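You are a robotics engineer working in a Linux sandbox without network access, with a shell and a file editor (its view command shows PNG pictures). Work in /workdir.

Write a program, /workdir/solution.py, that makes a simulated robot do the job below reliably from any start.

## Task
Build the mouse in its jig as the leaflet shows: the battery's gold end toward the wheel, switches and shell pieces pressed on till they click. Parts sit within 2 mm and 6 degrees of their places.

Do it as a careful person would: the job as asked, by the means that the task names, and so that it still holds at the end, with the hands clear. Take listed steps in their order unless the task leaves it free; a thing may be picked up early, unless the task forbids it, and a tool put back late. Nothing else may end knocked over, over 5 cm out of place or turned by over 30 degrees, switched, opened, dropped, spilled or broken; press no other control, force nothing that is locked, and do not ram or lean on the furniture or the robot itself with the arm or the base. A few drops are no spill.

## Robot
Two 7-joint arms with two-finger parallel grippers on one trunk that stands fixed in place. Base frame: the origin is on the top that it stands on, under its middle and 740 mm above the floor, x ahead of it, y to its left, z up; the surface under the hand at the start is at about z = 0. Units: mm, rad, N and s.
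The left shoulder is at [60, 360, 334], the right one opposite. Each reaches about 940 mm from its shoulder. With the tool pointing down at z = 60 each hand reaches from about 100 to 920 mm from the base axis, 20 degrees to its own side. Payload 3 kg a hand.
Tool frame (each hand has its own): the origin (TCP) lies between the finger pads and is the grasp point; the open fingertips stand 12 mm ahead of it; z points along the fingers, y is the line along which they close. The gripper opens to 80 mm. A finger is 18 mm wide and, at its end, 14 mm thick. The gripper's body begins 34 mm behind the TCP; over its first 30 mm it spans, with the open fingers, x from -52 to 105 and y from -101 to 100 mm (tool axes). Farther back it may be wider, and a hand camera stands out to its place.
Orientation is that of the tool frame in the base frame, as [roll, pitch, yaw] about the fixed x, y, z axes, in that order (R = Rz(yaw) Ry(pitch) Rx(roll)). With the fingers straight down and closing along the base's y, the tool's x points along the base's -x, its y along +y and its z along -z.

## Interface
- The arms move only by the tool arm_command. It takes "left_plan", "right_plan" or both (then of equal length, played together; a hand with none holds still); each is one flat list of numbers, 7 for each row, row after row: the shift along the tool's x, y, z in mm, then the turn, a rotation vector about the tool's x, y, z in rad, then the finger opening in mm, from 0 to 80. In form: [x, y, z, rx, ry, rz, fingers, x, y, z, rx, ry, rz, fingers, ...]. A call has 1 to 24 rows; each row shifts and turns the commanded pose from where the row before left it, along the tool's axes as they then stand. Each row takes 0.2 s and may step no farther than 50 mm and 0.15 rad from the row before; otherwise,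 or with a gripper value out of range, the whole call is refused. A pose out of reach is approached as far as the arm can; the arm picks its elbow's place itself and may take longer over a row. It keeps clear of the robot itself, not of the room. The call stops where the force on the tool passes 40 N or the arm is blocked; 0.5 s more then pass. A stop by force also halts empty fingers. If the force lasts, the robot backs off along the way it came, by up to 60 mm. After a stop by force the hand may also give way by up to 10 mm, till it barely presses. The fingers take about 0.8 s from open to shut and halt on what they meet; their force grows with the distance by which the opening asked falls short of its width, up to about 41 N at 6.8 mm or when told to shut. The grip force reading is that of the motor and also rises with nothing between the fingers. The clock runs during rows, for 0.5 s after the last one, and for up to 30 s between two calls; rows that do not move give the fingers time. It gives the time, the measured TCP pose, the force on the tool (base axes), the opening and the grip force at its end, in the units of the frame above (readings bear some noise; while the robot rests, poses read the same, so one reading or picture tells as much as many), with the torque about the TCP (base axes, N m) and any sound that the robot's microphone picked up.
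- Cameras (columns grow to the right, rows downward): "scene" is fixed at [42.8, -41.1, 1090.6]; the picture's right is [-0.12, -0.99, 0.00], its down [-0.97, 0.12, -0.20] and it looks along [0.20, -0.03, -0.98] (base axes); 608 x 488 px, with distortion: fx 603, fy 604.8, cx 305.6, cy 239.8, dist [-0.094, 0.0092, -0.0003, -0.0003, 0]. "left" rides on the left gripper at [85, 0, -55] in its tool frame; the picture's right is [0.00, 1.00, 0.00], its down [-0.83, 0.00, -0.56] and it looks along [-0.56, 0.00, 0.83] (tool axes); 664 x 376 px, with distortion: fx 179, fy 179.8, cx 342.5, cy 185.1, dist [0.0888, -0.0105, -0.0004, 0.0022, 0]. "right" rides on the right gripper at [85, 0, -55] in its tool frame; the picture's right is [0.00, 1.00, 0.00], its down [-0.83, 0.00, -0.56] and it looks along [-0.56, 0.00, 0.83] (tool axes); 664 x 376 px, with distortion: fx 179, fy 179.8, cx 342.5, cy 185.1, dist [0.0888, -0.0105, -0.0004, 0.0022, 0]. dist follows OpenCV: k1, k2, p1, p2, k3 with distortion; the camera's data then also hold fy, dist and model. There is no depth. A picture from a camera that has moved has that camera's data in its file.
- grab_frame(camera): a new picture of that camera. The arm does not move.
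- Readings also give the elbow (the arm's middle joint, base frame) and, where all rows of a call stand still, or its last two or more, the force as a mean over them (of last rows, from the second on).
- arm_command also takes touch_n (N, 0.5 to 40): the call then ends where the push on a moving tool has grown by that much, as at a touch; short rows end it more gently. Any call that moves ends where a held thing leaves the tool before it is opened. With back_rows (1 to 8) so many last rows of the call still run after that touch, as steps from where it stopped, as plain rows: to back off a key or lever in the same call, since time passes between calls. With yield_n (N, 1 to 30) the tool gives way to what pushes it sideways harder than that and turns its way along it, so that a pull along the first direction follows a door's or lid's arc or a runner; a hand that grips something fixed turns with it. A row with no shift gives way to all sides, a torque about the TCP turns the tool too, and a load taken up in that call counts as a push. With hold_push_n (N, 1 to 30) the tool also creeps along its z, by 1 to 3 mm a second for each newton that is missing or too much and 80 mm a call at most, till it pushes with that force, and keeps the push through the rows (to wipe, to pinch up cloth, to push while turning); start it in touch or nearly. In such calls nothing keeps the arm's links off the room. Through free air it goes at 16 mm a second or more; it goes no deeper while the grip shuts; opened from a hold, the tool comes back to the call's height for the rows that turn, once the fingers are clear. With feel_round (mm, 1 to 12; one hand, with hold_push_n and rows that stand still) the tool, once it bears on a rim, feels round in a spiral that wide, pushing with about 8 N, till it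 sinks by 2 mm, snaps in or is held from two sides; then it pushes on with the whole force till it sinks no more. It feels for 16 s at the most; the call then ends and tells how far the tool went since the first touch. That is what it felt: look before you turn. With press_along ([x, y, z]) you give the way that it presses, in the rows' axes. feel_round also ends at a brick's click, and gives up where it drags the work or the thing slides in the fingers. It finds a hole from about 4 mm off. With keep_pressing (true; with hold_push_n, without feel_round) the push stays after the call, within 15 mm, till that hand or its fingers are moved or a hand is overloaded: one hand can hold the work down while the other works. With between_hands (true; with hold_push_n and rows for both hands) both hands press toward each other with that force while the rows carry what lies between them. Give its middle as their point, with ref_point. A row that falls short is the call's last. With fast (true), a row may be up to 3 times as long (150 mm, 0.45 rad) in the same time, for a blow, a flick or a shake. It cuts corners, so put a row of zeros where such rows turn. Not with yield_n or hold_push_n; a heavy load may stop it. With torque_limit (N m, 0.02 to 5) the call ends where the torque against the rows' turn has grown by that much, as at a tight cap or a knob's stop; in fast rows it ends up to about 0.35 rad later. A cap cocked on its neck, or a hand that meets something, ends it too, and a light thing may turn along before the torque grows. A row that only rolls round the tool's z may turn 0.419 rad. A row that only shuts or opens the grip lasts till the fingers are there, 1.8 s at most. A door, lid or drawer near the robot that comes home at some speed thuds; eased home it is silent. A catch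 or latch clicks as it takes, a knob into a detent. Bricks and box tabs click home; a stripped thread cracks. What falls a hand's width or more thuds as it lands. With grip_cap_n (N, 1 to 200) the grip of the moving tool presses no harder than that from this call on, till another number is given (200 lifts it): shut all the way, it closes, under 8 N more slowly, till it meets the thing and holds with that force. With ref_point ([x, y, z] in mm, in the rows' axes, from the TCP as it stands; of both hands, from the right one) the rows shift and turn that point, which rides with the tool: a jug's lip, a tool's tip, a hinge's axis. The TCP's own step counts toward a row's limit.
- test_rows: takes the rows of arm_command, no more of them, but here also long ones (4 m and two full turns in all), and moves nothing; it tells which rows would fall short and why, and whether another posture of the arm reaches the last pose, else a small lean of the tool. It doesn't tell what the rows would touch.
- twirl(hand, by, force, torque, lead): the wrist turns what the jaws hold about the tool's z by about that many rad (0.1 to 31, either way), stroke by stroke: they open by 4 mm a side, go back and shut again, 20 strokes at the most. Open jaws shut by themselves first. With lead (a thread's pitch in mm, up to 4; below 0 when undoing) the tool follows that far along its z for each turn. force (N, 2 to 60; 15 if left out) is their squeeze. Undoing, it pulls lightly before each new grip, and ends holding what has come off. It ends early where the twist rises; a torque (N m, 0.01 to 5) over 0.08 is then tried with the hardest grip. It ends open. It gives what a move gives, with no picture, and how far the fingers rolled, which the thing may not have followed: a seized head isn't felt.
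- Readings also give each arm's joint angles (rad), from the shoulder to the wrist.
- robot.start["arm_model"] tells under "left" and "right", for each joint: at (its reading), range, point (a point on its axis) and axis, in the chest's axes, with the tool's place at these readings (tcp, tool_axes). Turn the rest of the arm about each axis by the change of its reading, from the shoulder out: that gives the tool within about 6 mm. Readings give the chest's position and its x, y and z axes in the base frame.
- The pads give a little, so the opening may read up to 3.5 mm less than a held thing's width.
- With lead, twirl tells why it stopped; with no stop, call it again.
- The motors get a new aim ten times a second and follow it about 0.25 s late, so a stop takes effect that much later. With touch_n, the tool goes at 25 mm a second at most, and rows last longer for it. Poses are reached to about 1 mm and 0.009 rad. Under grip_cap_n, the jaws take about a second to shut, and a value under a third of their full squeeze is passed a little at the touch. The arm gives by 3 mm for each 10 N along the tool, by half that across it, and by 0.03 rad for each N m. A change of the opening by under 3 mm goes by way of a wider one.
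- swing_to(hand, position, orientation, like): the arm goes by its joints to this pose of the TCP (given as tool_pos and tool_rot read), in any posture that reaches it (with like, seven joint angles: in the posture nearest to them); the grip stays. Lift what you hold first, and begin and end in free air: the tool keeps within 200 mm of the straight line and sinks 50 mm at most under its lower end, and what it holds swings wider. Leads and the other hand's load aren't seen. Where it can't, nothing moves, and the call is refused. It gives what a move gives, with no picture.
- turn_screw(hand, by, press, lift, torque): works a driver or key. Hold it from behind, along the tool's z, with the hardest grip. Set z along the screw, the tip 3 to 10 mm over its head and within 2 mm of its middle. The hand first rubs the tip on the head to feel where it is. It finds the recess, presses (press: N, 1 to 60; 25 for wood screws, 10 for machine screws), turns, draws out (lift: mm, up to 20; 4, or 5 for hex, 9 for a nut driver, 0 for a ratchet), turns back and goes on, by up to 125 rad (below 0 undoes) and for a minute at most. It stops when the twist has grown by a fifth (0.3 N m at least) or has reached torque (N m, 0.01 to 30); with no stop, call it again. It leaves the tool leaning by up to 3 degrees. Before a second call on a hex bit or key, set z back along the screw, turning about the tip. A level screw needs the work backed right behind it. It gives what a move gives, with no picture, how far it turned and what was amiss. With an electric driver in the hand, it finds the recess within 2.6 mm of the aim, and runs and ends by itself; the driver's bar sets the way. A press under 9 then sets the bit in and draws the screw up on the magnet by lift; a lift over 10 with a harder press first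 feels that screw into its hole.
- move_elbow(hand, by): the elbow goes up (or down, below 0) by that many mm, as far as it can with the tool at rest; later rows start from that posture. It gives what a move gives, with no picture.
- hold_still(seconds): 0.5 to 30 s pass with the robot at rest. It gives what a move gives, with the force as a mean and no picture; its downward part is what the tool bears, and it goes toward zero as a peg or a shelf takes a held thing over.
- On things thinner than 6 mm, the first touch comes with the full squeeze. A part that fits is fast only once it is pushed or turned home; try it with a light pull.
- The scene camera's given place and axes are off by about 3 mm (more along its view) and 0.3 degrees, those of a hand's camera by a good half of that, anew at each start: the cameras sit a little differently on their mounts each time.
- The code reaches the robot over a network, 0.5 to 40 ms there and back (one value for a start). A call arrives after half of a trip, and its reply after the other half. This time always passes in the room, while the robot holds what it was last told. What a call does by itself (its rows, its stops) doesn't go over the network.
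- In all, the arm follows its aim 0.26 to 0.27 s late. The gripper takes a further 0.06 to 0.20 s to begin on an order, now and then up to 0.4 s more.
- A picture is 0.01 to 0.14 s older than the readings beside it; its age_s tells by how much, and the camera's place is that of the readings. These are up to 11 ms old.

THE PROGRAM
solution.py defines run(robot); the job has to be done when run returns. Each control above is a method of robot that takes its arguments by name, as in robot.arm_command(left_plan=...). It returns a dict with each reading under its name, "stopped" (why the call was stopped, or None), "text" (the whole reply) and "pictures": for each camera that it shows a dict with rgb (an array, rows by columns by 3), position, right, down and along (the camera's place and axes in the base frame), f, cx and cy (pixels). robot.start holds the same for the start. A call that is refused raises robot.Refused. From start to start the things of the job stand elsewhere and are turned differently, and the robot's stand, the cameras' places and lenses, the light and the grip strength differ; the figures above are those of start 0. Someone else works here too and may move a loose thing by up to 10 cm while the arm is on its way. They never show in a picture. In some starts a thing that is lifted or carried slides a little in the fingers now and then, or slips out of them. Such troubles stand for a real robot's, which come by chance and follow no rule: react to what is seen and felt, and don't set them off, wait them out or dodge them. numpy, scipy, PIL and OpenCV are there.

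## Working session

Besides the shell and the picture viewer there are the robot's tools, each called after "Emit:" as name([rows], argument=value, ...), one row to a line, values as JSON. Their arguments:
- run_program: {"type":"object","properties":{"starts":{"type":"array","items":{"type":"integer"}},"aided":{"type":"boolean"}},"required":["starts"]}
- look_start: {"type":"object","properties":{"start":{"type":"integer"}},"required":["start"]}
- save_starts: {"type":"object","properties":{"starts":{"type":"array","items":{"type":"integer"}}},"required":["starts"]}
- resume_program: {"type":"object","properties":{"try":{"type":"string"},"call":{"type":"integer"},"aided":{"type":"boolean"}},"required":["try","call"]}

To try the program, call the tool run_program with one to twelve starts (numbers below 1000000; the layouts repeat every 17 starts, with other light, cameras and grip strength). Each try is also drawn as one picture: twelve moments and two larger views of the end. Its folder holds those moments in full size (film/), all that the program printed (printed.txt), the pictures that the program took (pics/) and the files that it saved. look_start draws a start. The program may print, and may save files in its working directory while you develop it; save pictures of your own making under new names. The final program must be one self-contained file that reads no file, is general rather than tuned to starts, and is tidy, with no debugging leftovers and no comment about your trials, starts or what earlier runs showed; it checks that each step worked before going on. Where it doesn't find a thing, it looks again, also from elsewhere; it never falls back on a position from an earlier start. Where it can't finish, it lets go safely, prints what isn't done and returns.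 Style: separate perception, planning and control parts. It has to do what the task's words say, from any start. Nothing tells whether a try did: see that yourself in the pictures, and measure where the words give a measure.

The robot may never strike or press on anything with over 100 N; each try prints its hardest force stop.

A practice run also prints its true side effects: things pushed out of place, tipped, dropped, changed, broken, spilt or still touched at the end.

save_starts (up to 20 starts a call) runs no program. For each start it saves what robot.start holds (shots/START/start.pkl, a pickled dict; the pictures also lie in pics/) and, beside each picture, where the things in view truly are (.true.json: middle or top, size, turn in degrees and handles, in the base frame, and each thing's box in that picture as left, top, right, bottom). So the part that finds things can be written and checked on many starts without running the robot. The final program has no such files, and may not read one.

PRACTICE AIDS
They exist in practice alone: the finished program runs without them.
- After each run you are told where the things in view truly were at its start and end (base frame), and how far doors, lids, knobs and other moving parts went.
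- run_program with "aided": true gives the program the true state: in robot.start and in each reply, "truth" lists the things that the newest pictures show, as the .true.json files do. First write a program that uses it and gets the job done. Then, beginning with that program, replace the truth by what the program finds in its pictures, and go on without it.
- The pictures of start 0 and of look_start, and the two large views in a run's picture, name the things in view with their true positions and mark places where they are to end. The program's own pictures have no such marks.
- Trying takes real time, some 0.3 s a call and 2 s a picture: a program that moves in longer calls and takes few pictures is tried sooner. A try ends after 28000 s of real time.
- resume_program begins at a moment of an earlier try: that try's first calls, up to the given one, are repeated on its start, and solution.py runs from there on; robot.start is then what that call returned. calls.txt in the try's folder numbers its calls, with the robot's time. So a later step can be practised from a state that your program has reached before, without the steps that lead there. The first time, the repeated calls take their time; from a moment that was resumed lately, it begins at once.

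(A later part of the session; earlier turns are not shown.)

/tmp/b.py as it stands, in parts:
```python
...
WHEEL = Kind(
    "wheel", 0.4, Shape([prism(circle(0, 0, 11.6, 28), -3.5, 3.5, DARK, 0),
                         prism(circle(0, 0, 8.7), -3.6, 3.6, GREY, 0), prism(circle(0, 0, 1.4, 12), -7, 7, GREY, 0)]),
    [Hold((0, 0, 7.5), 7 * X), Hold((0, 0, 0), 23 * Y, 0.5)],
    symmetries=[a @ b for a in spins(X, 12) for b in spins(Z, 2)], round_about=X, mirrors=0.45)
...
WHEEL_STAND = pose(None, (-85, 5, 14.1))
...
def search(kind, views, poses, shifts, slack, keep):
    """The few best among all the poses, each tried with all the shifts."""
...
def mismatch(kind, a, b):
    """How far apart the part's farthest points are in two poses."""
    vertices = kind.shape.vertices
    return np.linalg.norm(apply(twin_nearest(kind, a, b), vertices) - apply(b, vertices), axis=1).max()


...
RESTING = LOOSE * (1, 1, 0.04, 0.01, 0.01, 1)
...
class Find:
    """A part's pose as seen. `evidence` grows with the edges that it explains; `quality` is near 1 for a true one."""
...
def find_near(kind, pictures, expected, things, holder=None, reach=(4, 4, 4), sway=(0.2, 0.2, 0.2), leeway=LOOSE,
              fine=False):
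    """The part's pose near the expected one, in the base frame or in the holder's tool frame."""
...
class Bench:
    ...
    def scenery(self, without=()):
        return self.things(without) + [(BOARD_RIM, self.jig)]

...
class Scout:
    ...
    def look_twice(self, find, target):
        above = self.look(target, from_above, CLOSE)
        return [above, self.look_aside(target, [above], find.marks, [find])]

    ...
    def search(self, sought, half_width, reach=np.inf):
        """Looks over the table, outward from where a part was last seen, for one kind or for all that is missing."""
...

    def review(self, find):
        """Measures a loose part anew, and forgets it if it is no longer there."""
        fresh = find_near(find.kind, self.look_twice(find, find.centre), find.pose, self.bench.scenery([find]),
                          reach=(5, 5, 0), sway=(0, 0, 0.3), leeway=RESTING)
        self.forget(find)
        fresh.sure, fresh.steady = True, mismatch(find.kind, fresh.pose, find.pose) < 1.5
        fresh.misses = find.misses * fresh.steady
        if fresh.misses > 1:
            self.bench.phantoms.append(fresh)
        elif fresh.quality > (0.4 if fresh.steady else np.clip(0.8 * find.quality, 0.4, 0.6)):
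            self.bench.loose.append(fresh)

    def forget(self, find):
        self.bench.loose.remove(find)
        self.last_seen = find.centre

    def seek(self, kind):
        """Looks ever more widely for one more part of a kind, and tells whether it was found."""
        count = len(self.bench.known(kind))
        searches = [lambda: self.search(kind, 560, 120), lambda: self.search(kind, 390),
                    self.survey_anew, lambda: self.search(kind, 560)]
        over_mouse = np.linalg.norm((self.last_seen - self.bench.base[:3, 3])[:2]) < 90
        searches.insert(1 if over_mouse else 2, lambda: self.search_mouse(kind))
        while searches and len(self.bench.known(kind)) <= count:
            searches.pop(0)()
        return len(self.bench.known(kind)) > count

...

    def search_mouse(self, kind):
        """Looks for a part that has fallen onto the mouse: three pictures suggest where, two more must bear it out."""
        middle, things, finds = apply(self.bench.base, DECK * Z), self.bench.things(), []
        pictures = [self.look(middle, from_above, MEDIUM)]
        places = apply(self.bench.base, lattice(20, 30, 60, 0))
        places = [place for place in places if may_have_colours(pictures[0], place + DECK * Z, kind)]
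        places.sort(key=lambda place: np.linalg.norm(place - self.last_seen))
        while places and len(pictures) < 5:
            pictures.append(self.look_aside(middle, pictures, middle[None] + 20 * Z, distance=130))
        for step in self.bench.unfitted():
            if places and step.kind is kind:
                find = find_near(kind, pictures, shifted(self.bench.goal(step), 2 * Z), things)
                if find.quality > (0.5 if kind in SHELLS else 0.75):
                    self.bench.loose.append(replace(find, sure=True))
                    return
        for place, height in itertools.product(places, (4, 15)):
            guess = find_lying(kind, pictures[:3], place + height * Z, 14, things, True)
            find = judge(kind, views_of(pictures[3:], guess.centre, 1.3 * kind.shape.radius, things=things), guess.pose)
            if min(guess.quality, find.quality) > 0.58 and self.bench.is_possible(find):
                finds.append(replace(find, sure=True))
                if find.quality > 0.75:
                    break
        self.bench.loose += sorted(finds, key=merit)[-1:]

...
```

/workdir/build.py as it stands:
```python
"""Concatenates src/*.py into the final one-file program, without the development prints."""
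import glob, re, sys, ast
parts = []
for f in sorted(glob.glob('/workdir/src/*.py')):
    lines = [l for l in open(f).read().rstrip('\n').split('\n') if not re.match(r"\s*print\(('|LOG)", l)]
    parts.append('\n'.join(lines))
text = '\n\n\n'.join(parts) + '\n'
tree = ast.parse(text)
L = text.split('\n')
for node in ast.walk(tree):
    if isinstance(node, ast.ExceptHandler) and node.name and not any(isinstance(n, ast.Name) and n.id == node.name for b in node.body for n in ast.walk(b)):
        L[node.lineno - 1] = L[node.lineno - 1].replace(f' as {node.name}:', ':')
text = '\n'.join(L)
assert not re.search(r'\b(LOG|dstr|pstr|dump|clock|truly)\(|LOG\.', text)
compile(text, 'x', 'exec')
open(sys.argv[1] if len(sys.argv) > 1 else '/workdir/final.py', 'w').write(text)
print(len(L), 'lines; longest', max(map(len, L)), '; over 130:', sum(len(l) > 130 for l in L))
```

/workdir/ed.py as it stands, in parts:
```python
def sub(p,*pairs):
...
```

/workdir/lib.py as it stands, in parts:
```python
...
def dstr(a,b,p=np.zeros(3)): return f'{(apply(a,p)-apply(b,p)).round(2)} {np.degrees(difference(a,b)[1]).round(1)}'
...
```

```bash
cd /workdir && cat src/42_grasp.py && cat dev_t.py && cat ed.py
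```

```text
@dataclass
class Grasps:
    """Tool poses in a part's frame, with the part's width between the pads and a cost for each."""
    poses: np.ndarray
    widths: np.ndarray
    costs: np.ndarray

    def __getitem__(self, chosen):
        return Grasps(self.poses[chosen], self.widths[chosen], self.costs[chosen])


@functools.cache
def grasps_of(kind):
    found = []
    for point, span, cost, swing in map(astuple, kind.holds):
        axes = tool_axes(np.cross(span, np.cross(span, Z)), span)
        local = apply(inverse(pose(axes, point)), kind.shape.skin)
        reach = np.linalg.norm(span) / 2 + 1.5
        off_axis = np.hypot(local[:, 0], local[:, 2])
        core = local[(off_axis < max(2 + reach / 6, off_axis.min() + 1)) & (np.abs(local[:, 1]) < reach), 1]
        width, middle = np.ptp(core), (core.min() + core.max()) / 2
        local[:, 1] -= middle
        angles = np.arange(-11, 13) * np.pi / 12
        for angle, depth, aside in itertools.product(angles[np.abs(angles) <= swing], (0, 4, 8, 9.6), (0, -5.5, 5.5)):
            offset = pose(turn(Y * angle)) @ pose(None, (-aside, 0, -depth))
            x, y, z = apply(inverse(offset), local).T
            beyond = np.abs(y) - width / 2
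            if ((np.abs(x) < 9.7) & (z < TIP + 1.4) & (beyond > 0.9) & (beyond < 19)).any() or z.min() < -30:
                continue
            on_pad = (np.abs(x) < 8.5) & (z < TIP) & (z > -5) & (np.abs(beyond) < 0.8)
            patches = [np.c_[x, z][on_pad & (side * y > 0)] for side in (-1, 1)]
            if min(map(len, patches)) == 0:
                continue
            spread = max(np.sqrt(patch.var(0).sum()) for patch in patches)
            bite = min(TIP - patch[:, 1].min() for patch in patches)
            price = cost + 1.5 / (1 + spread) + 1.5 * np.exp(-bite / 2.5) + 0.04 * abs(aside)
            found += [(pose(axes, point + axes[:, 1] * middle) @ offset @ flip, width, price) for flip in spins(Z, 2)]
    return Grasps(*map(np.array, zip(*found)))


def makeshift_grasps(find, tools):
    """Centres the fingers on whatever lies between them at these poses, and keeps the poses that would hold it."""
    shape, found = find.kind.shape, []
    points = np.float32(apply(find.pose, thinned(shape.skin, max(1, shape.radius / 18)))).T
    for batch in np.array_split(tools, 1 + len(tools) // 200):
        back = np.float32(np.linalg.inv(batch))
        x, y, z = (back[:, :3, :3] @ points + back[:, :3, 3:]).transpose(1, 0, 2)

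        def span(values, chosen):
            return np.where(chosen, values, 999).min(1), np.where(chosen, values, -999).max(1)

        swept = np.minimum(9 - np.abs(x), TIP - z)
        inset = np.where(z > -6, swept, -9)
        (low, high), inner, outer = span(y, inset > 0), span(y, inset > 2), span(y, swept > -1.5)
        width, sides = high - low, [(inset > 0) & (np.abs(y - side[:, None]) < 0.7) for side in (low, high)]
        apart = [np.maximum(np.maximum(a[0] - b[1], b[0] - a[1]), 0)
                 for a, b in ([span(v, side) for side in sides] for v in (x, z))]
        skew, wedge = np.hypot(*apart) / np.maximum(width + 4, 1), (np.ptp(outer, axis=0) - width) / 3
        bite = np.minimum(*(span(inset, np.abs(y - side[:, None]) < 0.3)[1] for side in (low, high)))
        costs = 3 * skew + 3 * wedge + 3 * np.exp(-np.maximum(bite, 0) / 2.5)
        batch = batch.copy()
        batch[:, :3, 3] += batch[:, :3, 1] * (low + high)[:, None] / 2
        fine = (inner[1] - inner[0] > 1.6) & (width < 68) & (skew < 0.5) & (wedge < 0.5) & (bite > 2.3)
        found.append((batch[fine], width[fine], costs[fine]))
    return Grasps(*map(np.concatenate, zip(*found)))


def taper(find, grasps):
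    """How much narrower a part is well inside the pads than at their edges; where it tapers, it is squeezed out."""
    x, y, z = np.moveaxis(apply_each(np.linalg.inv(grasps.poses) @ find.pose, find.kind.shape.skin), 2, 0)
    inset = np.minimum(9 - np.abs(x), TIP - z) * (np.abs(y) < grasps.widths[:, None] / 2 + 2)
    return np.ptp(y * (inset > 0), axis=1) - np.ptp(y * (inset > 2), axis=1)


def thinned(points, spacing):
    return points[np.unique(np.round(points / spacing), axis=0, return_index=True)[1]]


def gaps_to_boxes(x, y, z, boxes):
    """For each row of points, the least distance to any of the boxes, down to -1 inside them."""
    least = np.inf
    for middle, half in zip(np.float32(boxes.mean(1)), np.float32(np.ptp(boxes, axis=1) / 2 - 1)):
        squares = sum(np.square(np.maximum(np.abs(v - m) - h, 0)) for v, m, h in zip((x, y, z), middle, half))
        least = np.minimum(least, squares.min(1, initial=1e6))
    return np.sqrt(least) - 1


def gaps_to_points(tools, openings, points, fingers):
    """For each tool pose, how far its fingers, or else its body, stay from the points."""
    gaps, points = [np.zeros(0)], np.float32(points).T
    for first in range(0, len(tools), 32):
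        batch = np.float32(np.linalg.inv(tools[first:first + 32]))
        x, y, z = (batch[:, :3, :3] @ points + batch[:, :3, 3:]).transpose(1, 0, 2)
        if fingers:
            y = np.abs(y) - np.float32(openings[first:first + 32, None] / 2)
        gaps.append(gaps_to_boxes(x, y, z, FINGER_BOXES if fingers else BODY_BOXES))
    return np.concatenate(gaps)


def gaps_between_hands(relative, opening, other_opening):
    """For each pose of the other tool in this tool's frame, the gap between the hands' fingers and between the rest."""
    theirs = relative[:, :3, :3].transpose(0, 2, 1)
    mine = np.broadcast_to(np.eye(3), theirs.shape)
    axes = np.concatenate([mine, theirs, unit(np.cross(mine[:, :, None], theirs[:, None]).reshape(-1, 9, 3) + 1e-6)], 1)
    local = axes @ relative[:, :3, :3]
    a, b = hand_boxes(opening), hand_boxes(other_opening)
    middles = (np.float32(axes @ a.mean(1).T)[..., None],
               np.float32(local @ b.mean(1).T + axes @ relative[:, :3, 3:])[:, :, None])
    halves = (np.float32(np.abs(axes) @ np.ptp(a, axis=1).T)[..., None],
              np.float32(np.abs(local) @ np.ptp(b, axis=1).T)[:, :, None])
    gaps = (np.abs(middles[0] - middles[1]) - halves[0] / 2 - halves[1] / 2).max(1)
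    count = 2 * len(FINGER_BOXES)
    return gaps[:, :count, :count].min((1, 2)), np.minimum(gaps[:, count:].min((1, 2)), gaps[:, :, count:].min((1, 2)))


def skins_of(things):
    return cKDTree(np.concatenate([apply(at, shape.skin) for shape, at in things]))


def crowding(finger_gaps, body_gaps):
    """The cost of passing near things; infinite where there is no room."""
    cost = 2 * np.exp(-np.maximum(finger_gaps, 0) / 0.8) + 2 * np.exp(-np.maximum(body_gaps, 0) / 4)
    return np.where((finger_gaps > 0.4) & (body_gaps > 2), cost, np.inf)


def beside(grasp, width, others):
    """Grasps for the second hand, with the cost of coming near the first, which holds the part already."""
    costs = others.costs.copy()
    for taken in np.unique(others.widths):
        alike = others.widths == taken
        fingers, rest = gaps_between_hands(inverse(grasp) @ others.poses[alike], width + RELEASE, taken + 1.5 * RELEASE)
        costs[alike] += crowding(fingers - 0.4, rest) + 3 * ramp(rest, 12, 4) + ramp(fingers, 2.5, 1)
    return replace(others, costs=costs)


class Bench:
    """What is known to stand on the table."""

    def __init__(self, room):
        self.room = room
        self.jig = self.base = None
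        self.loose = []
        self.fitted = {}
        self.phantoms = []

    def set_jig(self, jig):
        self.jig = self.base = jig
        self.room.leaflet_foot = jig @ LEAFLET_FOOT

    def goal(self, step):
        """The pose of a part at its place. What stands on the circuit board follows that board."""
        frame = self.base
        if step.place[2] > DECK + PLATE - 0.1 and STEPS[1] in self.fitted:
            board = self.fitted[STEPS[1]].pose
            frame = pose(tool_axes(Z, board[:3, 1]), (*board[:2, 3], frame[2, 3]))
        return frame @ pose(None, step.place)

    def entry(self, step, height):
        """The pose of a part on its way in, this far above its place."""
        return shifted(self.goal(step) @ turned_about(np.eye(4), step.cant, step.foot), height * Z)

    def things(self, without=()):
        parts = [(find.kind.shape, find.pose) for find in [*self.loose, *self.fitted.values()] if find not in without]
        return [(BASE.shape, self.base), (HOLDERS, self.jig)] + parts

    def scenery(self, without=()):
        return self.things(without) + [(BOARD_RIM, self.jig)]

    def mouse(self):
        """The base with the parts in it, as one rigid thing."""
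        members = [(BASE.shape, self.base)] + [(find.kind.shape, find.pose) for find in self.fitted.values()]
        solids = [(apply(inverse(self.base) @ at, shape.vertices), shape.triangles, shape.colours)
                  for shape, at in members]
        return Kind("mouse", BASE.clarity, Shape(solids), [])

    def move_base(self, base):
        for find in self.fitted.values():
            find.pose = base @ inverse(self.base) @ find.pose
        self.base = base

    def move_board(self, motion):
        for find in self.loose:
            if self.level(find.centre) > self.jig[2, 3] - 1:
                find.pose, find.sure = motion @ find.pose, False
        self.jig = motion @ self.jig
        self.move_base(motion @ self.base)

    def known(self, kind):
        return [find for find in self.loose if find.kind is kind]

    def add(self, find):
        """Notes a loose part, in place of an earlier sighting of it close by."""
        stale = [other for other in self.around(find, 0, find.kind.shape.radius) if other.kind is find.kind]
        self.loose = [other for other in self.loose if other not in stale] + [find]

    def around(self, find, nearest, farthest):
        """The loose parts at such distances from a part, the nearer ones first."""
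        distances = {other: np.linalg.norm(other.centre - find.centre) for other in self.loose}
        return [other for other in sorted(distances, key=distances.get) if nearest <= distances[other] < farthest]

    def unfitted(self):
        return [step for step in STEPS if step not in self.fitted]

    def missing(self):
        """The kinds of which fewer have been found than are still needed."""
        return [kind for kind in KINDS if sum(step.kind is kind for step in self.unfitted()) > len(self.known(kind))]

    def hiding(self, targets, directions, without=()):
        """For each direction, the share of the targets that known things hide from there."""
        rays = targets[:, None, None] + directions[:, None] * np.arange(4, 70, 2)[:, None]
        skins = skins_of(self.things(without))
        return ((skins.query(rays, distance_upper_bound=1.3)[0] < 1.3) | (self.ground_gap(rays) < 0)).any(2).mean(0)

    def is_possible(self, find):
        """Whether a part could be there: not inside another one, nor where the fingers have found nothing."""
        skins = skins_of(self.things([find]))
        touching = skins.query(apply(find.pose, find.kind.shape.skin), distance_upper_bound=1)[0] < 0.8
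        return touching.mean() < 0.3 and not any(
            other.kind is find.kind and np.linalg.norm(other.centre - find.centre) < 5 for other in self.phantoms)

    def level(self, points):
        """The height of the board or the table under the points."""
        local = apply(inverse(self.jig), points)[..., :2]
        return self.jig[2, 3] + np.where(box_distance(local, BOARD_LOW[:2], BOARD_HIGH[:2]) < 0, 0, BOARD_LOW[2])

    def free_spot(self):
        """A place on the board, handy for both arms and far from everything, the more so from what is tall."""
        spots = apply(self.jig, lattice(10, 220, 70, 0) + (0, 70, 0))
        taken = thinned(np.concatenate([apply(at, shape.skin) for shape, at in self.things()]), 4) - spots[:, None]
        room = (np.hypot(taken[..., 0], taken[..., 1]) - 3 * np.maximum(taken[..., 2] - 15, 0)).min(1)
        return spots[(np.minimum(room, 55) - 0.1 * np.linalg.norm(spots - (340, 0, 0), axis=1)).argmax()]

    def ground_gap(self, points):
        if points.size > 1e5 and len(points) > 1:
            return np.concatenate([self.ground_gap(half) for half in np.array_split(points, 2)])
        local = apply(inverse(self.jig), points)
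        return np.minimum.reduce([box_distance(local, BOARD_LOW, BOARD_HIGH), local[..., 2] - BOARD_LOW[2],
                                  self.room.distance(points)])

    def way_is_clear(self, *tools):
        """Whether the hand's body passes the room and the ground on straight ways through poses of one attitude."""
        tools = np.concatenate([np.linspace(a, b, 2 + int(separation(a, b)[0] / 12)) for a, b in zip(tools, tools[1:])])
        near = (self.room.distance(apply_each(tools, HAND_BALLS[:, :3])) - HAND_BALLS[:, 3]).min(1) < 35
        return bool(self.ground_gap(apply(tools[0], BODY_SKIN)).min() > 1.5
                    and all(self.room.distance(apply(tool, BODY_SKIN)).min() > 3 for tool in tools[near]))

    def finger_height(self, tools, openings):
        marks = FINGER_MARKS + np.sign(FINGER_MARKS) * Y * np.reshape(openings, (-1, 1, 1)) / 2
        return self.ground_gap(apply_each(tools, marks)).min(1)

    def crowding(self, tools, openings, without=(), slack=0.0):
        """The cost of a hand at each of these poses, which lie near one another. Fingers may brush the ground."""
        openings = np.broadcast_to(openings, len(tools))
        gaps = np.full((2, len(tools)), -1.0)
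        alive = np.flatnonzero(tools[:, 2, 2] < -0.3)
        gaps[0, alive] = self.finger_height(tools[alive], openings[alive]) + 1.0
        alive = alive[gaps[0, alive] > -slack]
        gaps[1, alive] = self.ground_gap(apply_each(tools[alive], BODY_MARKS)).min(1)
        alive = alive[gaps[1, alive] > 0]
        if len(alive):
            points = np.concatenate([apply(at, shape.skin) for shape, at in self.scenery(without)])
            points = points[(np.abs(points - tools[alive[0], :3, 3]) < 200).all(1)]
            distances = cKDTree(tools[alive, :3, 3]).query(points)[0]
            near = points[distances < openings.max() / 2 + 36]
            gaps[0, alive] = np.minimum(gaps[0, alive], gaps_to_points(tools[alive], openings[alive], near, True))
            alive = alive[gaps[0, alive] > -slack]
            far = thinned(points[distances < 160], 4)
            gaps[1, alive] = np.minimum(gaps[1, alive], gaps_to_points(tools[alive], None, far, False) - 2)
        return crowding(gaps[0] + slack, gaps[1])
import sys; sys.path.insert(0,'/workdir')
from drv import *
def trials(b):
    b.persist(b.scout.find_board,3); b.scout.survey()
    def button(step):
        print(lib.LOG.n,step.kind.name,dump(b),clock())
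        if b.unsettled: b.take_stock(step)
        a=b.fetch(step); w=a.arm.width; a.arm.other.park(); a.arm.follow(a,1); b.check_hold(a.arm,w); print('  READY',pstr(inverse(a.arm.held.pose)))
        b.scout.examine(*b.lay_down(a.arm))
    def nose(step):
        print(lib.LOG.n,step.kind.name,dump(b),clock())
        if b.unsettled: b.take_stock(step)
        b.planner.tried[step]=b.planner.tried[step][-1:]
        arm=b.take_up(step); s=1 if arm.side=='left' else -1
        spot=b.bench.free_spot(); t=pose(turn(X*-s*0.9)@DOWN,spot+Z*72)
        a=cheapest(b.planner.approaches(arm,[[raised(t,150),t]],[0],arm.other.balls)); arm.follow(a)
        arm.release(); arm.travel(raised(t,150)); b.scout.last_seen=spot; print('  DROPPED')
    for i in range(3): b.persist(lambda:button(STEPS[10]),6)
    for i in range(9): b.persist(lambda:nose(STEPS[9]),6)
def run(robot):
    out=sys.stdout; sys.stdout=open('out.txt','w',1)
    L=Logged(robot); L.limit=640
    try: trials(Builder(L))
    except Exception: traceback.print_exc(file=sys.stdout)
    print(lib.LOG.n,clock()); sys.stdout=out
    L=open('out.txt').readlines(); print(''.join([l[:110].rstrip()+'\n' for l in L if l.startswith('!!')][-12:]+L[-2:]))
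def sub(p,*pairs):
    import glob
    p=p if p.endswith('.py') else glob.glob(f'/workdir/src/{p}*')[0]
    s=open(p).read()
    for a,b in zip(pairs[::2],pairs[1::2]):
        if isinstance(a,tuple):
            i=s.index(a[0]); j=s.index(a[1],i) if a[1] else len(s); s=s[:i]+b+s[j:]
        else:
            assert a in s,(p,a); s=s.replace(a,b)
    open(p,'w').write(s)
```

```bash
cd /workdir && cat src/44_plan.py
```

```text
CARRY_HEIGHT = 110.0
RELEASE = 4.0
SQUEEZE = 1.5
STAND_OFF = 80.0
PASSING_COST = 2.0
DEAD_END = 12.0
STROKE = 45.0


@dataclass(eq=False)
class Approach:
    """How an arm comes to a tool pose: it swings to the start of `path`, then goes straight along it."""
    arm: object
    postures: np.ndarray
    path: list
    cost: float
    width: float = 0.0
    opening: float = 0.0
    grasp: np.ndarray = None
    lift: np.ndarray = None
    makeshift: bool = False
    number: int = 0

    @property
    def retreat(self):
        return unit(self.path[-2][:3, 3] - self.path[-1][:3, 3])


def backed(tool, distance):
    return shifted(tool, -distance * tool[:3, 2])


def raised(tool, height=CARRY_HEIGHT):
    return shifted(tool, Z * max(height - tool[2, 3], 0))


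def retreats(tools):
    """Directions in which hands may leave these poses: straight back, then more toward the work board."""
    return -tools[:, :3, 2], unit(X - tools[:, :3, 2])


def way_to_grasp(tool, retreat):
    """Comes down from the middle of the table, where there is most room."""
    near = shifted(tool, 35 * retreat)
    return [shifted(raised(near), X * np.clip(300 - tool[0, 3], -20, 70)), near, tool]


def levelled(tools):
    """The tool poses, each tipped by a few degrees about the fingertips so that these come evenly near the ground."""
    across, along = (np.arctan2(tools[:, 2, i], -tools[:, 2, 2]) for i in (1, 0))
    twists = np.outer(np.clip(across, -0.15, 0.15), X) - np.outer(along * (np.abs(along) < 0.14), Y)
    return tools @ np.array([turned_about(np.eye(4), twist, 0.8 * TIP * Z) for twist in twists]).reshape(-1, 4, 4)


def squared(kind, held, width):
    """A part's pose in the tool frame once the pads have turned it flat against themselves."""
    spans = np.array([(held @ twin)[:3, :3] @ hold.span for twin in kind.symmetries for hold in kind.holds])
    span = unit(spans[np.linalg.norm(np.abs(spans) - width * Y, axis=1).argmin()])
    return turned_about(held, np.cross(span * np.sign(span[1]), Y), 0.8 * TIP * Z) if abs(span[1]) > 0.98 else held


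def way_to_seat(tool):
    return [raised(tool), shifted(tool, 30 * Z), tool]


def flat_presses(skin, foot, axes):
    """Tool poses in which the ends of the shut fingers lie on a part, each with a cost."""
    for spin, shift in itertools.product(spins(Z, 4), lattice(1.3, 15, 15, 0)):
        tool = pose(axes @ spin[:3, :3] @ DOWN, foot + shift)
        local = apply(inverse(tool), skin)
        under, near = (np.flatnonzero((np.abs(local[:, :2]) < size).all(1)) for size in ((7.5, 12.5), (10, 15)))
        if len(under):
            depth = local[under, 2].min()
            first = skin[under[local[under, 2] < depth + 0.4]]
            on_slope = local[near, 2].min() < depth - 0.3
            cost = 0.3 * np.linalg.norm((first.mean(0) - foot)[:2]) + 0.03 * np.linalg.norm(shift) + 1.5 * on_slope
            yield tool @ pose(None, Z * (depth - TIP)), cost


def corner_presses(skin, foot):
    """Tool poses in which one corner of the shut fingers stands on a part, each with a cost."""
    spot = skin[(skin[:, 2] - 20 * np.maximum(np.linalg.norm((skin - foot)[:, :2], axis=1), 1)).argmax()]
    for spin, side in itertools.product(spins(Z, 12), (-1, 1)):
        rotation = spin[:3, :3] @ turn((0.35, 0.35 * side, 0)) @ DOWN
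        corners = FINGER_MARKS @ rotation.T
        yield pose(rotation, spot - corners[corners[:, 2].argmin()]), 3.5


def leaning(tools):
    return 2.5 * (1 + tools[..., 2, 2])


def cheapest(options):
    best = min(options, key=lambda option: option.cost, default=None)
    return best if best and np.isfinite(best.cost) else None


def least(costs, count):
    order = np.argsort(costs)[:count]
    return order[np.isfinite(costs[order])]


def camera_tools(target, distance, directions, prices):
    """Tool poses whose camera sees the target from the given directions, and their costs."""
    cameras = np.array([pose(tool_axes(-d, np.cross(d, Z)), target + distance * d) for d in directions])
    aims = np.array([pose(turn(X * up) @ turn(Y * aside))
                     for up, aside in ((-0.3, 0), (-0.3, 0.55), (-0.3, -0.55), (0.05, 0), (-0.5, 0))])
    tools = cameras[:, None, None] @ np.array(spins(Z, 12))[:, None] @ aims @ inverse(CAMERA_MOUNT)
    return tools.reshape(-1, 4, 4), (np.repeat(prices, 12)[:, None] + (0, 0.1, 0.1, 0.15, 0.3)).ravel()


class Hole:
    """Where a seat may lie round its expected place, given where the part has failed to go in."""

    def __init__(self, axes, doubt):
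        self.places = lattice(0.1, *doubt, 0) @ axes.T
        self.belief = (1 + np.square(self.places).sum(1) / 0.5) ** -2.5
        self.overlap = np.exp(-np.square(self.places[:, None] - self.places).sum(-1) / 0.2)

    def likeliest(self):
        return self.places[(self.overlap @ self.belief).argmax()]

    def missed(self, place):
        self.belief *= 1 - 0.9 * np.exp(-np.square(self.places - place)[:, :2].sum(1) / 0.15)


class Rake:
    """The ways in which the lower finger of a wide-open hand can push a part toward more room."""

    SPREAD = 70.0

    def __init__(self, find, bench):
        self.centre, self.skin = find.centre, apply(find.pose, thinned(find.kind.shape.skin, 2))
        ways = np.array(spins(Z, 72))[:, :3, 0]
        swept = self.skin + ways[:, None, None] * np.arange(0, STROKE + 1, 3)[:, None, None]
        gaps = np.minimum(skins_of(bench.things([find])).query(swept)[0] - 3, bench.ground_gap(swept)).min(2)
        ends = self.centre + np.r_[ways, [0 * X]] * STROKE
        room = np.minimum(bench.room.distance(ends + 80 * Z), 130)
        room += np.minimum(skins_of(bench.scenery([find])).query(ends)[0], 30)
        gains = np.where((gaps > gaps[:, :1] - 1).all(1), room[:-1] - room[-1], 0)
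        self.ways, self.prices = ways[gains > 8], 30 / gains[gains > 8]

    def tips(self, tools):
        sides = -np.sign(tools[:, 2, 1:2]) * tools[:, :3, 1]
        return tools[:, :3, 3] + TIP * tools[:, :3, 2] + (self.SPREAD / 2 + 10) * sides

    def way_of(self, tools):
        return ((self.centre - self.tips(tools)) @ self.ways.T).argmax(1)

    def options_at(self, tools):
        """Shifts the tool poses so that the finger stands close behind the part; it should meet it low and squarely."""
        way, tips, heights = self.way_of(tools), self.tips(tools), self.skin[:, 2]
        ways, across = self.ways[way], np.cross(self.ways[way], Z)
        behind = ((self.centre - self.skin) @ self.ways.T).max(0)[way, None] + 13
        starts = self.centre - behind * ways + across * np.clip(((tips - self.centre) * across).sum(1), -6, 6)[:, None]
        starts[:, 2] = np.maximum(tips[:, 2], heights.min() + np.abs(tools[:, 2, :2]) @ (9, 7) + 1.2)
        along = np.einsum("ni,nij->nj", ways, tools[:, :3, :2])
        faces = np.einsum("nij,nj->ni", tools[:, :3, :2], np.trunc(along / np.abs(along).max(1)[:, None]))
        costs = 4 * (starts[:, 2] + 8 * faces[:, 2] - heights.min()) / np.ptp(heights)
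        costs += 5 * np.square(unit(faces * (1, 1, 0)) - ways).sum(1)
        options = Grasps(shifted(tools, starts - tips), np.full(len(tools), self.SPREAD), costs + self.prices[way])
        return options[costs < 2.8]


class Planner:
    """Chooses grasps, passes between the hands, and places to look from."""

    def __init__(self, bench, arms):
        self.bench, self.arms = bench, arms
        self.random = np.random.default_rng(1)
        self.seat_grasps = functools.cache(self.seat_grasps)
        self.tried = {step: [] for step in STEPS}

    @staticmethod
    def approaches(arm, paths, costs, others=None):
        if not len(paths):
            return []
        postures, strains = arm.reach.postures([path[::-1] for path in paths], others, arm.joints)
        return [Approach(arm, track[::-1], path, cost + strain)
                for track, path, cost, strain in zip(postures, paths, costs, strains)]

    def hand_clearance(self, tools):
        """How far the hand stays from the room and from a safe height over all loose parts."""
        balls = apply_each(tools, HAND_BALLS[:, :3])
        return (np.minimum(self.bench.room.distance(balls), balls[..., 2] - LOOSE_TOP) - HAND_BALLS[:, 3]).min(1)

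    def seat_grasps(self, step):
        """For each arm, the grasps with which it can set the part in its place."""
        grasps, twins = grasps_of(step.kind), np.array(step.kind.symmetries)
        tools = (self.bench.entry(step, step.drop) @ twins[:, None] @ grasps.poses).reshape(-1, 4, 4)
        number = np.tile(np.arange(len(grasps.costs)), len(twins))
        alike = self.bench.known(step.kind)
        costs = self.bench.crowding(tools, grasps.widths[number] + RELEASE, alike)
        free = np.isfinite(costs)
        costs[free] += self.bench.crowding(tools[free], grasps.widths[number[free]] - SQUEEZE, alike, -step.margin)
        costs += grasps.costs[number] + leaning(tools)
        chosen, result = least(costs, 160 if step.kind in STEMMED else 90), {}
        for arm in self.arms:
            best = np.full(len(grasps.costs), np.inf)
            options = self.approaches(arm, [way_to_seat(tool) for tool in tools[chosen]], costs[chosen])
            np.minimum.at(best, number[chosen], [option.cost for option in options])
            result[arm] = Grasps(grasps.poses, grasps.widths, best)
        return result

    def pick_options(self, grasps, without):
        """Of the grasps on a loose part (tool poses here), those with room: their numbers, openings and costs."""
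        narrow = self.bench.crowding(grasps.poses, grasps.widths + RELEASE, without) + 0.4
        free = np.flatnonzero(np.isfinite(narrow))
        grasps, narrow = grasps[free], narrow[free]
        wide = self.bench.crowding(grasps.poses, grasps.widths + 2 * RELEASE, without)
        costs = np.minimum(wide, narrow) + grasps.costs + 0.6 * leaning(grasps.poses)
        return free, grasps.widths + RELEASE * (1 + (wide < narrow)), costs

    def picks(self, arm, find, grasps, openings, costs):
        """The best of the options that the arm can come to, as a list of one or none."""
        costs = costs + arm.reach.awkwardness(grasps.poses)
        number, costs = np.tile(np.arange(len(costs)), 2), np.r_[costs, costs + 2]
        ways = np.concatenate(retreats(grasps.poses))
        tools, order, best = grasps.poses[number], least(costs, 1400), []
        skin = apply(find.pose, find.kind.shape.skin)
        for chosen in np.split(order, range(40, len(order), 40)):
            if best and best[0].cost < costs[chosen[0]] + 0.8:
                break
            for distance in (5, 11, 20, 32):
                hands = shifted(tools[chosen], distance * ways[chosen]), openings[number[chosen]]
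                chosen = chosen[np.isfinite(self.bench.crowding(*hands, [find]))
                                & (gaps_to_points(*hands, skin, True) > 0)]
            found = self.approaches(arm, list(map(way_to_grasp, tools[chosen], ways[chosen])), costs[chosen])
            for approach, i in sorted(zip(found, number[chosen]), key=lambda pair: pair[0].cost):
                if approach.cost < (best[0].cost if best else np.inf) and self.bench.way_is_clear(*approach.path[::-1]):
                    lift = shifted(tools[i], 18 * Z)
                    if not self.bench.way_is_clear(tools[i], lift, approach.path[0]):
                        lift = approach.path[1]
                    best = [replace(approach, number=i, width=grasps.widths[i], opening=openings[i], lift=lift)]
        return best

    def scoops(self, find, grasps):
        """Where a button's tip lies on the ground, only upright fingers that slide along the ground can catch it."""
        if self.bench.ground_gap(apply(find.pose, find.kind.shape.skin[find.kind.shape.skin[:, 1] > 55])).min() > 2.5:
            return grasps
        heights, endwise = self.bench.finger_height(grasps.poses, grasps.widths), grasps.widths > 50
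        grasps = replace(grasps, poses=shifted(grasps.poses, -np.outer(endwise * np.clip(heights - 0.3, 0, 4), Z)))
        return replace(grasps, costs=grasps.costs + endwise * (4 * taper(find, grasps) + 20 * leaning(grasps.poses)))

    def pick(self, find, step):
        """The best way to pick a part up to be seated: at once, by the other hand, or after being laid flat."""
        grasps, twins, seats = grasps_of(find.kind), np.array(find.kind.symmetries), self.seat_grasps(step)
        tools = (find.pose @ twins[:, None] @ grasps.poses).reshape(-1, 4, 4)
        downward = np.flatnonzero(tools[:, 2, 2] < -0.5)
        number = downward % len(grasps.costs)
        options = Grasps(levelled(tools[downward]), grasps.widths[number], grasps.costs[number])
        if find.kind in (LEFT_BUTTON, RIGHT_BUTTON):
            options = self.scoops(find, options)
        free, openings, costs = self.pick_options(options, [find])
        options, number = options[free], number[free]
        for grasp in self.tried[step]:
            costs += 3 * (np.abs((options.poses - find.pose @ grasp)[:, :3, 2:]) < (0.12, 2)).all((1, 2))
        found = [pick for arm in self.arms
                 for pick in self.picks(arm, find, options, openings, costs + seats[arm].costs[number])]
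        if not found or cheapest(found).cost > 5:
            for arm in self.arms:
                onward = DEAD_END * (1.7 + 0.7 * grasps.poses[:, :3, 2] @ find.kind.shape.rests[0])
                order = least(costs + arm.reach.awkwardness(options.poses), len(costs))
                for i in list(dict.fromkeys(number[order]))[:260]:
                    onward[i] = self.takings(arm, grasps.poses[i], grasps.widths[i], step).costs.min(initial=onward[i])
                if find.kind in (LEFT_BUTTON, RIGHT_BUTTON):
                    onward = np.minimum(onward, np.where(grasps.widths > 50, 2 * PASSING_COST, np.inf))
                frail = (onward[number] >= DEAD_END) & (find.kind is NOSE)
                found += [replace(pick, makeshift=frail[pick.number])
                          for pick in self.picks(arm, find, options, openings, costs + PASSING_COST + onward[number])]
        return cheapest(found)

    def leaning_tools(self, place, count):
        """Tool poses at one place that point more or less down."""
        tools = np.tile(pose(None, place), (count, 1, 1))
        angles = self.random.uniform((-np.pi, -0.8, -0.45), (np.pi, 0.8, 0.45), (count, 3))
        tools[:, :3, :3] = Rotation.from_euler("ZYX", angles).as_matrix() @ DOWN
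        return tools

    def fittest(self, options, slack):
        """The tool poses that have most room and cost least, no two of one attitude."""
        tools = options.poses
        costs = options.costs + self.bench.crowding(tools, options.widths + RELEASE, slack=slack)
        costs += np.min([arm.reach.awkwardness(tools) for arm in self.arms], 0) + self.random.uniform(0, 2, len(tools))
        tools = tools[least(costs, 3000)]
        tools = tools[np.sort(np.unique(np.round(tools[:, :3, :3] / 0.12), axis=0, return_index=True)[1])]
        clear = (tool for tool in tools if self.bench.room.distance(apply(tool, BODY_SKIN)).min() > 4 - 2 * slack)
        return np.array(list(itertools.islice(clear, 300)))

    def varied(self, tools):
        """The tool poses, each turned about the fingertips and shifted a little."""
        moves = np.tile(np.eye(4), (len(tools), 1, 1))
        moves[:, :3, :3] = turn(self.random.normal(0, 0.07, (len(tools), 3)))
        return tools @ shifted(moves, self.random.normal(TIP * (Z - moves[:, :3, 2]), 1.2))

    def bred(self, options_at, tools):
        """Varies the fittest of the options at these tool poses over some generations, asking for ever more room."""
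        options = options_at(tools)
        for slack in (5, 2.5, 1.2, 0.5):
            parents = self.fittest(options, slack)
            if len(parents):
                options = options_at(np.r_[parents, self.varied(self.random.choice(parents, 3000))])
        return options

    def makeshift_pick(self, find):
        """Any way to get hold of a part that lies awkwardly, good enough to carry it to a free spot."""
        skin = apply(find.pose, find.kind.shape.skin)
        tools = self.leaning_tools((*find.centre[:2], skin[:, 2].max() + 8), 12000)
        tools = tools[self.bench.ground_gap(apply_each(tools, BODY_MARKS)).min(1) > -0.5 * find.kind.shape.radius]
        if not len(tools):
            return None
        tools = self.random.choice(tools, 40000)
        spots = self.random.uniform((-8, 0, 5), (8, 0, 11), (len(tools), 3))
        tools[:, :3, 3] = self.random.choice(skin, len(tools)) - np.einsum("nij,nj->ni", tools[:, :3, :3], spots)
        tools = tools[apply_each(tools, FINGER_MARKS)[..., 2].min(1) > skin[:, 2].min() - 1]
        options = self.bred(functools.partial(makeshift_grasps, find), tools)
        free, openings, costs = self.pick_options(options, [])
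        options = options[free]
        costs += self.bench.crowding(options.poses, np.maximum(options.widths - 2 * RELEASE, 0), [find])
        best = cheapest([pick for arm in self.arms for pick in self.picks(arm, find, options, openings, costs)])
        return best and replace(best, makeshift=True)

    def raking(self, find):
        """How to set a finger behind a part that cannot be grasped, and the stroke that pushes it toward more room."""
        rake = Rake(find, self.bench)
        if not len(rake.ways):
            return None
        tools = self.leaning_tools(find.centre * (1, 1, 0), 30000)
        starts = self.random.normal(find.centre * (1, 1, 0) - 25 * self.random.choice(rake.ways, len(tools)), (4, 4, 0))
        options = self.bred(rake.options_at, shifted(tools, starts - rake.tips(tools)))
        free, openings, costs = self.pick_options(options, [])
        options = options[free]
        strokes = STROKE * rake.ways[rake.way_of(options.poses)]
        for share in (0.3, 0.6, 1.0):
            costs += 0.3 * self.bench.crowding(shifted(options.poses, share * strokes), openings, [find])
        best = cheapest([pick for arm in self.arms for pick in self.picks(arm, find, options, openings, costs)])
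        return best and (best, strokes[best.number])

    def takings(self, giver, grasp, width, step):
        """The grasps with which the other hand can take a held part over and then seat it."""
        seats, twins = self.seat_grasps(step)[giver.other], np.array(step.kind.symmetries)
        seats = seats[least(seats.costs, max(8, 130 // len(twins)))]
        poses = (twins[:, None] @ seats.poses).reshape(-1, 4, 4)
        return beside(grasp, width, Grasps(poses, np.tile(seats.widths, len(twins)), np.tile(seats.costs, len(twins))))

    def relays(self, giver, grasp, width, step):
        """The grasps with which the other hand can take a held part over and hand it back ready to be seated."""
        relays = beside(grasp, width, grasps_of(step.kind))
        relays = relays[least(relays.costs, 80)]
        relays.costs += [self.takings(giver.other, *hold, step).costs.min(initial=np.inf)
                         for hold in zip(relays.poses, relays.widths)]
        return relays

    def seating(self, arm, step):
        """How the arm brings a part that it holds to where it may be let go."""
        tools = self.bench.entry(step, step.drop) @ np.array(step.kind.symmetries) @ inverse(arm.held.pose)
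        costs = self.bench.crowding(tools, arm.width, slack=1.2 - step.margin) + leaning(tools)
        costs += self.bench.crowding(tools, arm.width + RELEASE + 1, slack=1.2)
        chosen = least(costs, 12)
        return cheapest(self.approaches(arm, [way_to_seat(tool) for tool in tools[chosen]], costs[chosen]))

    def pressing(self, step):
        """How to bring a shut hand's tips onto a part, right over its foot: flat, or else with one corner."""
        goal, part = self.bench.goal(step), self.bench.fitted.get(step)
        skin, foot = apply(goal, step.kind.shape.skin), apply(goal, step.foot)
        tools, costs = map(np.array, zip(*flat_presses(skin, foot, goal[:3, :3]), *corner_presses(skin, foot)))
        costs += self.bench.crowding(tools, 0, [part], slack=0.3 if part else 0.7)
        chosen = least(costs, 20)
        ways, found = [way_to_seat(tool) for tool in tools[chosen]], []
        for arm in self.arms:
            found += self.approaches(arm, ways, costs[chosen] + 0.001 * np.linalg.norm(foot - arm.pose[:3, 3]))
        return cheapest(found)

    def laying_with(self, arm, up, spot):
        """How to bring a held part down on a spot with one of its directions pointing up."""
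        kind = arm.held.kind
        parts = np.array([lying(kind, up, heading, spot) for heading in np.arange(24) * np.pi / 12])
        twins = (parts[:, None] @ np.array(kind.symmetries)).reshape(-1, 4, 4)
        tools = pose(None, Z) @ twins @ inverse(arm.held.pose)
        drops = np.maximum(-self.bench.finger_height(tools, arm.width + RELEASE), 0)
        tools[:, 2, 3] += drops
        costs = self.bench.crowding(tools, arm.width + RELEASE, slack=0.7) + 0.5 * leaning(tools) + drops
        chosen = least(costs, 30)
        return cheapest(self.approaches(arm, [way_to_seat(tool) for tool in tools[chosen]], costs[chosen]))

    def laying(self, arm, step=None):
        """How to lay a held part on a free spot: as it hangs, or on or tipped toward a side that suits the step."""
        kind, spot, found = arm.held.kind, self.bench.free_spot(), []
        hanging, upright = (arm.pose @ arm.held.pose)[2, :3], -arm.held.pose[2, :3]
        rests = kind.rests + kind.shape.rests[:4] + [Z] * (kind not in STEMMED)
        for rest in distinct_ups(kind, rests) if step else []:
            pick = self.pick(Find(kind, lying(kind, rest, 0, spot)), step)
            onward = pick.cost if pick else 2 * DEAD_END
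            rest = max(np.array(kind.symmetries)[:, :3, :3] @ rest, key=upright.dot)
            angle = np.arccos(np.clip(upright @ rest, -1, 1))
            for lean in np.unique(np.minimum(angle, (0.2, 0.4, 0.6, 0.8, np.pi))):
                lay = self.laying_with(arm, turn(lean * unit(np.cross(upright, rest))) @ upright, spot)
                if lay:
                    lay.cost += 2 * onward + 15 * (angle - lean) + self.random.uniform(0, 3)
                    found.append(lay)
        return cheapest(found) or self.laying_with(arm, hanging, spot) or self.laying_with(arm, upright, spot)

    def rendezvous(self, holder, guest_tool):
        """Approaches that bring the holder's hand, and the other hand to a pose in its tool frame, together."""
        own = np.tile(np.eye(4), (4000, 1, 1))
        own[:, :3, :3] = Rotation.random(len(own), self.random).as_matrix()
        places = self.random.uniform((70, 20, 75), (130, 140, 160), (len(own), 3))
        places[::2, 0] *= -1
        own[:, :3, 3] = apply(self.bench.jig, places)
        tools, costs = {holder: own, holder.other: own @ guest_tool}, 0.006 * (places[:, 1] + places[:, 2] - 80)
        for arm, tool in tools.items():
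            room = np.minimum(self.hand_clearance(tool), self.hand_clearance(tool @ pose(None, -STAND_OFF * Z)))
            easy = unit((0.25, -np.sign(arm.kin.shoulder[1]), -1))
            costs += np.where(room > 15, 1 - tool[:, :3, 2] @ easy, np.inf)
        chosen = least(costs, 40)
        pairs = zip(*(self.approaches(arm, [[backed(t, STAND_OFF), backed(t, 40), t] for t in tool[chosen]],
                                      costs[chosen] / 4)
                      for arm, tool in tools.items()))
        for hold, visit in sorted(pairs, key=lambda pair: pair[0].cost + pair[1].cost):
            if hold.cost + visit.cost < 4 and all(
                    a.arm.reach.clearance(a.postures, b.arm.kin.balls(b.postures[-1])[0], hand=False).min() > 0
                    for a, b in ((hold, visit), (visit, hold))):
                return hold, visit
        return None

    def meeting(self, giver, step):
        """Where the hands meet to pass a part on: the giver's approach and the taker's, or None."""
        hold = giver, inverse(giver.held.pose), giver.width, step
        takings = self.takings(*hold)
        if step.kind in SHELLS and np.isinf(takings.costs).all():
            takings = self.relays(*hold)
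        for i in least(takings.costs, 6):
            pair = self.rendezvous(giver, giver.held.pose @ takings.poses[i])
            if pair:
                take = pair[1]
                take.width, take.grasp = takings.widths[i], takings.poses[i]
                take.opening = take.width + 1.5 * RELEASE
                return pair
        return None

    def inspection(self, holder, cameras):
        """How to show a held part to the other hand from a side that the given cameras (tool frame) do not see it from.

        Gives the holder's approach and the viewer's, or None.
        """
        held, shape = holder.held, holder.held.kind.shape
        marks = apply(held.pose, thinned(shape.skin, shape.radius / 3))
        rays = marks[:, None, None] + ASPECTS[:, None] * np.geomspace(2, 100, 14)[:, None]
        hidden = np.any([box_distance(rays, *box) < 0 for box in hand_boxes(holder.width + 1)], axis=(0, 3)).mean(0)
        breadth = np.abs(ASPECTS @ held.pose[:3, :3] @ shape.normals.T) @ shape.areas
        repeated = sum(ramp(np.abs(ASPECTS @ unit(camera - held.centre)), 0.4, 1) for camera in cameras)
        prices = 3 * hidden + 3 * repeated - 2 * breadth / breadth.max()
        tools, costs = camera_tools(held.centre, 78 + shape.radius, ASPECTS, prices)
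        chosen = least(costs + np.square(tools[:, 2, 2] + 0.2), 600)
        gaps = gaps_between_hands(tools[chosen], holder.width, holder.other.width)
        for i in chosen[np.minimum(*gaps) > 18][:40:5]:
            pair = self.rendezvous(holder, tools[i])
            if pair:
                return pair
        return None

    def viewpoint(self, target, distance, price):
        """How to bring a camera to look at the target; `price` gives a cost for each direction from the target."""
        directions = ASPECTS[ASPECTS[:, 2] > 0.25]
        shells = [camera_tools(target, distance + more, directions, price(directions) + more / 70)
                  for more in (0, 35, 80)]
        tools, costs = map(np.concatenate, zip(*shells))
        costs = np.where(self.hand_clearance(tools) > 14, costs + 0.2 * leaning(tools), np.inf)
        gaps = self.bench.room.distance(apply_each(tools, HAND_BALLS[:, :3])) - HAND_BALLS[:, 3]
        costs += np.exp(-gaps.min(1) / 25)
        found = []
        for arm in self.arms:
            own = costs + 0.1 * np.linalg.norm(turn_vector(tools[:, :3, :3] @ arm.pose[:3, :3].T), axis=1)
            own += 0.001 * np.linalg.norm(target - arm.pose[:3, 3])
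            chosen = least(own, 2500)
            for batch in (chosen[:16], chosen[16:200:4], chosen[200:900:10], chosen[900::20]):
                if len(batch) and not (found and cheapest(found).cost < own[batch[0]] + 0.5):
                    options = self.approaches(arm, [[tool] for tool in tools[batch]], own[batch])
                    found += [option for option in options if np.isfinite(option.cost)]
        return cheapest(found)
```

```bash
cd /workdir && cat > e.py <<'EOF'
from ed import sub
sub('61',
'''                    self.survey_anew, lambda: self.search(kind, 560)]
''','''                    self.survey_anew, lambda: self.search(kind, 560), lambda: self.search_mouse(kind, 0.58)]
''',
'''lambda: self.search_mouse(kind))
        while searches''','''lambda: self.search_mouse(kind, 0.75))
        if kind is WHEEL:
            self.search_stand()
        while searches''',
'''    def search_mouse(self, kind):
''','''    def search_stand(self):
        """Looks whether the wheel has fallen back into its stand."""
        stand = Find(WHEEL, self.bench.jig @ WHEEL_STAND)
        find = self.measure(stand)
        print('  in stand', LOG.n, dstr(find.pose, stand.pose), round(float(find.quality), 2))
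        self.bench.loose += [find] * bool(find.quality > 0.7)

    def search_mouse(self, kind, least_quality):
''',
'min(guess.quality, find.quality) > 0.58','min(guess.quality, find.quality) > least_quality',
('''    def review(self, find):''','''        fresh.misses = find'''),
'''    def measure(self, find):
        fresh = find_near(find.kind, self.look_twice(find, find.centre), find.pose, self.bench.scenery([find]),
                          reach=(5, 5, 0), sway=(0, 0, 0.3), leeway=RESTING)
        return replace(fresh, sure=True)

    def review(self, find):
        """Measures a loose part anew, and forgets it if it is no longer there."""
        fresh = self.measure(find)
        print('  review', LOG.n, dstr(fresh.pose, find.pose, find.kind.shape.centre), round(fresh.quality, 2))
        self.forget(find)
        fresh.steady = mismatch(find.kind, fresh.pose, find.pose) < 1.5
''')
EOF
python e.py && grep -n "class Find" -A28 src/24_fit.py && grep -h -A3 "^[0-9]* wheel" runs/045*/out.txt | grep review | head -20; python build.py /tmp/b.py; python lint.py /tmp/b.py 120; diff solution.py dev_t.py && echo same
```

```text
115:class Find:
116-    """A part's pose as seen. `evidence` grows with the edges that it explains; `quality` is near 1 for a true one."""
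117-    kind: Kind
118-    pose: np.ndarray
119-    evidence: float = 0.0
120-    quality: float = 0.0
121-    sure: bool = False
122-    steady: bool = False
123-    misses: int = 0
124-
125-    @property
126-    def centre(self):
127-        return apply(self.pose, self.kind.shape.centre)
128-
129-    @property
130-    def marks(self):
131-        return apply(self.pose, thinned(self.kind.shape.skin, self.kind.shape.radius / 1.5))
132-
133-
134-def drift(a, b, camera):
135-    """How far apart two finds of one part look to a camera."""
136-    rays = [unit(apply(find.pose, find.kind.shape.vertices) - camera[:3, 3]) for find in (a, b)]
137-    return np.linalg.norm(rays[0] - rays[1], axis=1).mean() * np.linalg.norm(a.centre - camera[:3, 3])
138-
139-
140-def judge(kind, views, at):
141-    evidence = length = 0
142-    for view in views:
143-        outline = view.outline(kind.shape, at)
  review 243 [ 0.02  0.11 -0.6 ] [-0.   0.   0.7] 1.1
  review 307 [0.81 1.91 0.02] [ 0.1  2.1 -0.5] 0.44
  review 239 [ 0.44  0.11 -0.23] [ 0.1  0.  -0.7] 0.89
  review 251 [ 0.46 -0.14 -0.23] [0.  0.  0.3] 0.99
  review 256 [ 0.28 -0.15 -0.57] [-0.   0.   0.4] 1.04
  review 233 [ 0.19 -0.23 -0.37] [ 0.  -0.   0.4] 0.97
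  review 355 [ 0.31 -0.   -0.24] [ 0.  -0.  -0.5] 0.75
  review 257 [ 0.33 -0.81 -0.5 ] [0.1 0.  1. ] 0.77
  review 250 [ 0.4  -0.1  -0.08] [ 0.  -0.  -0.4] 0.96
3044 lines; longest 120 ; over 130: 0
0 over 120
same
```

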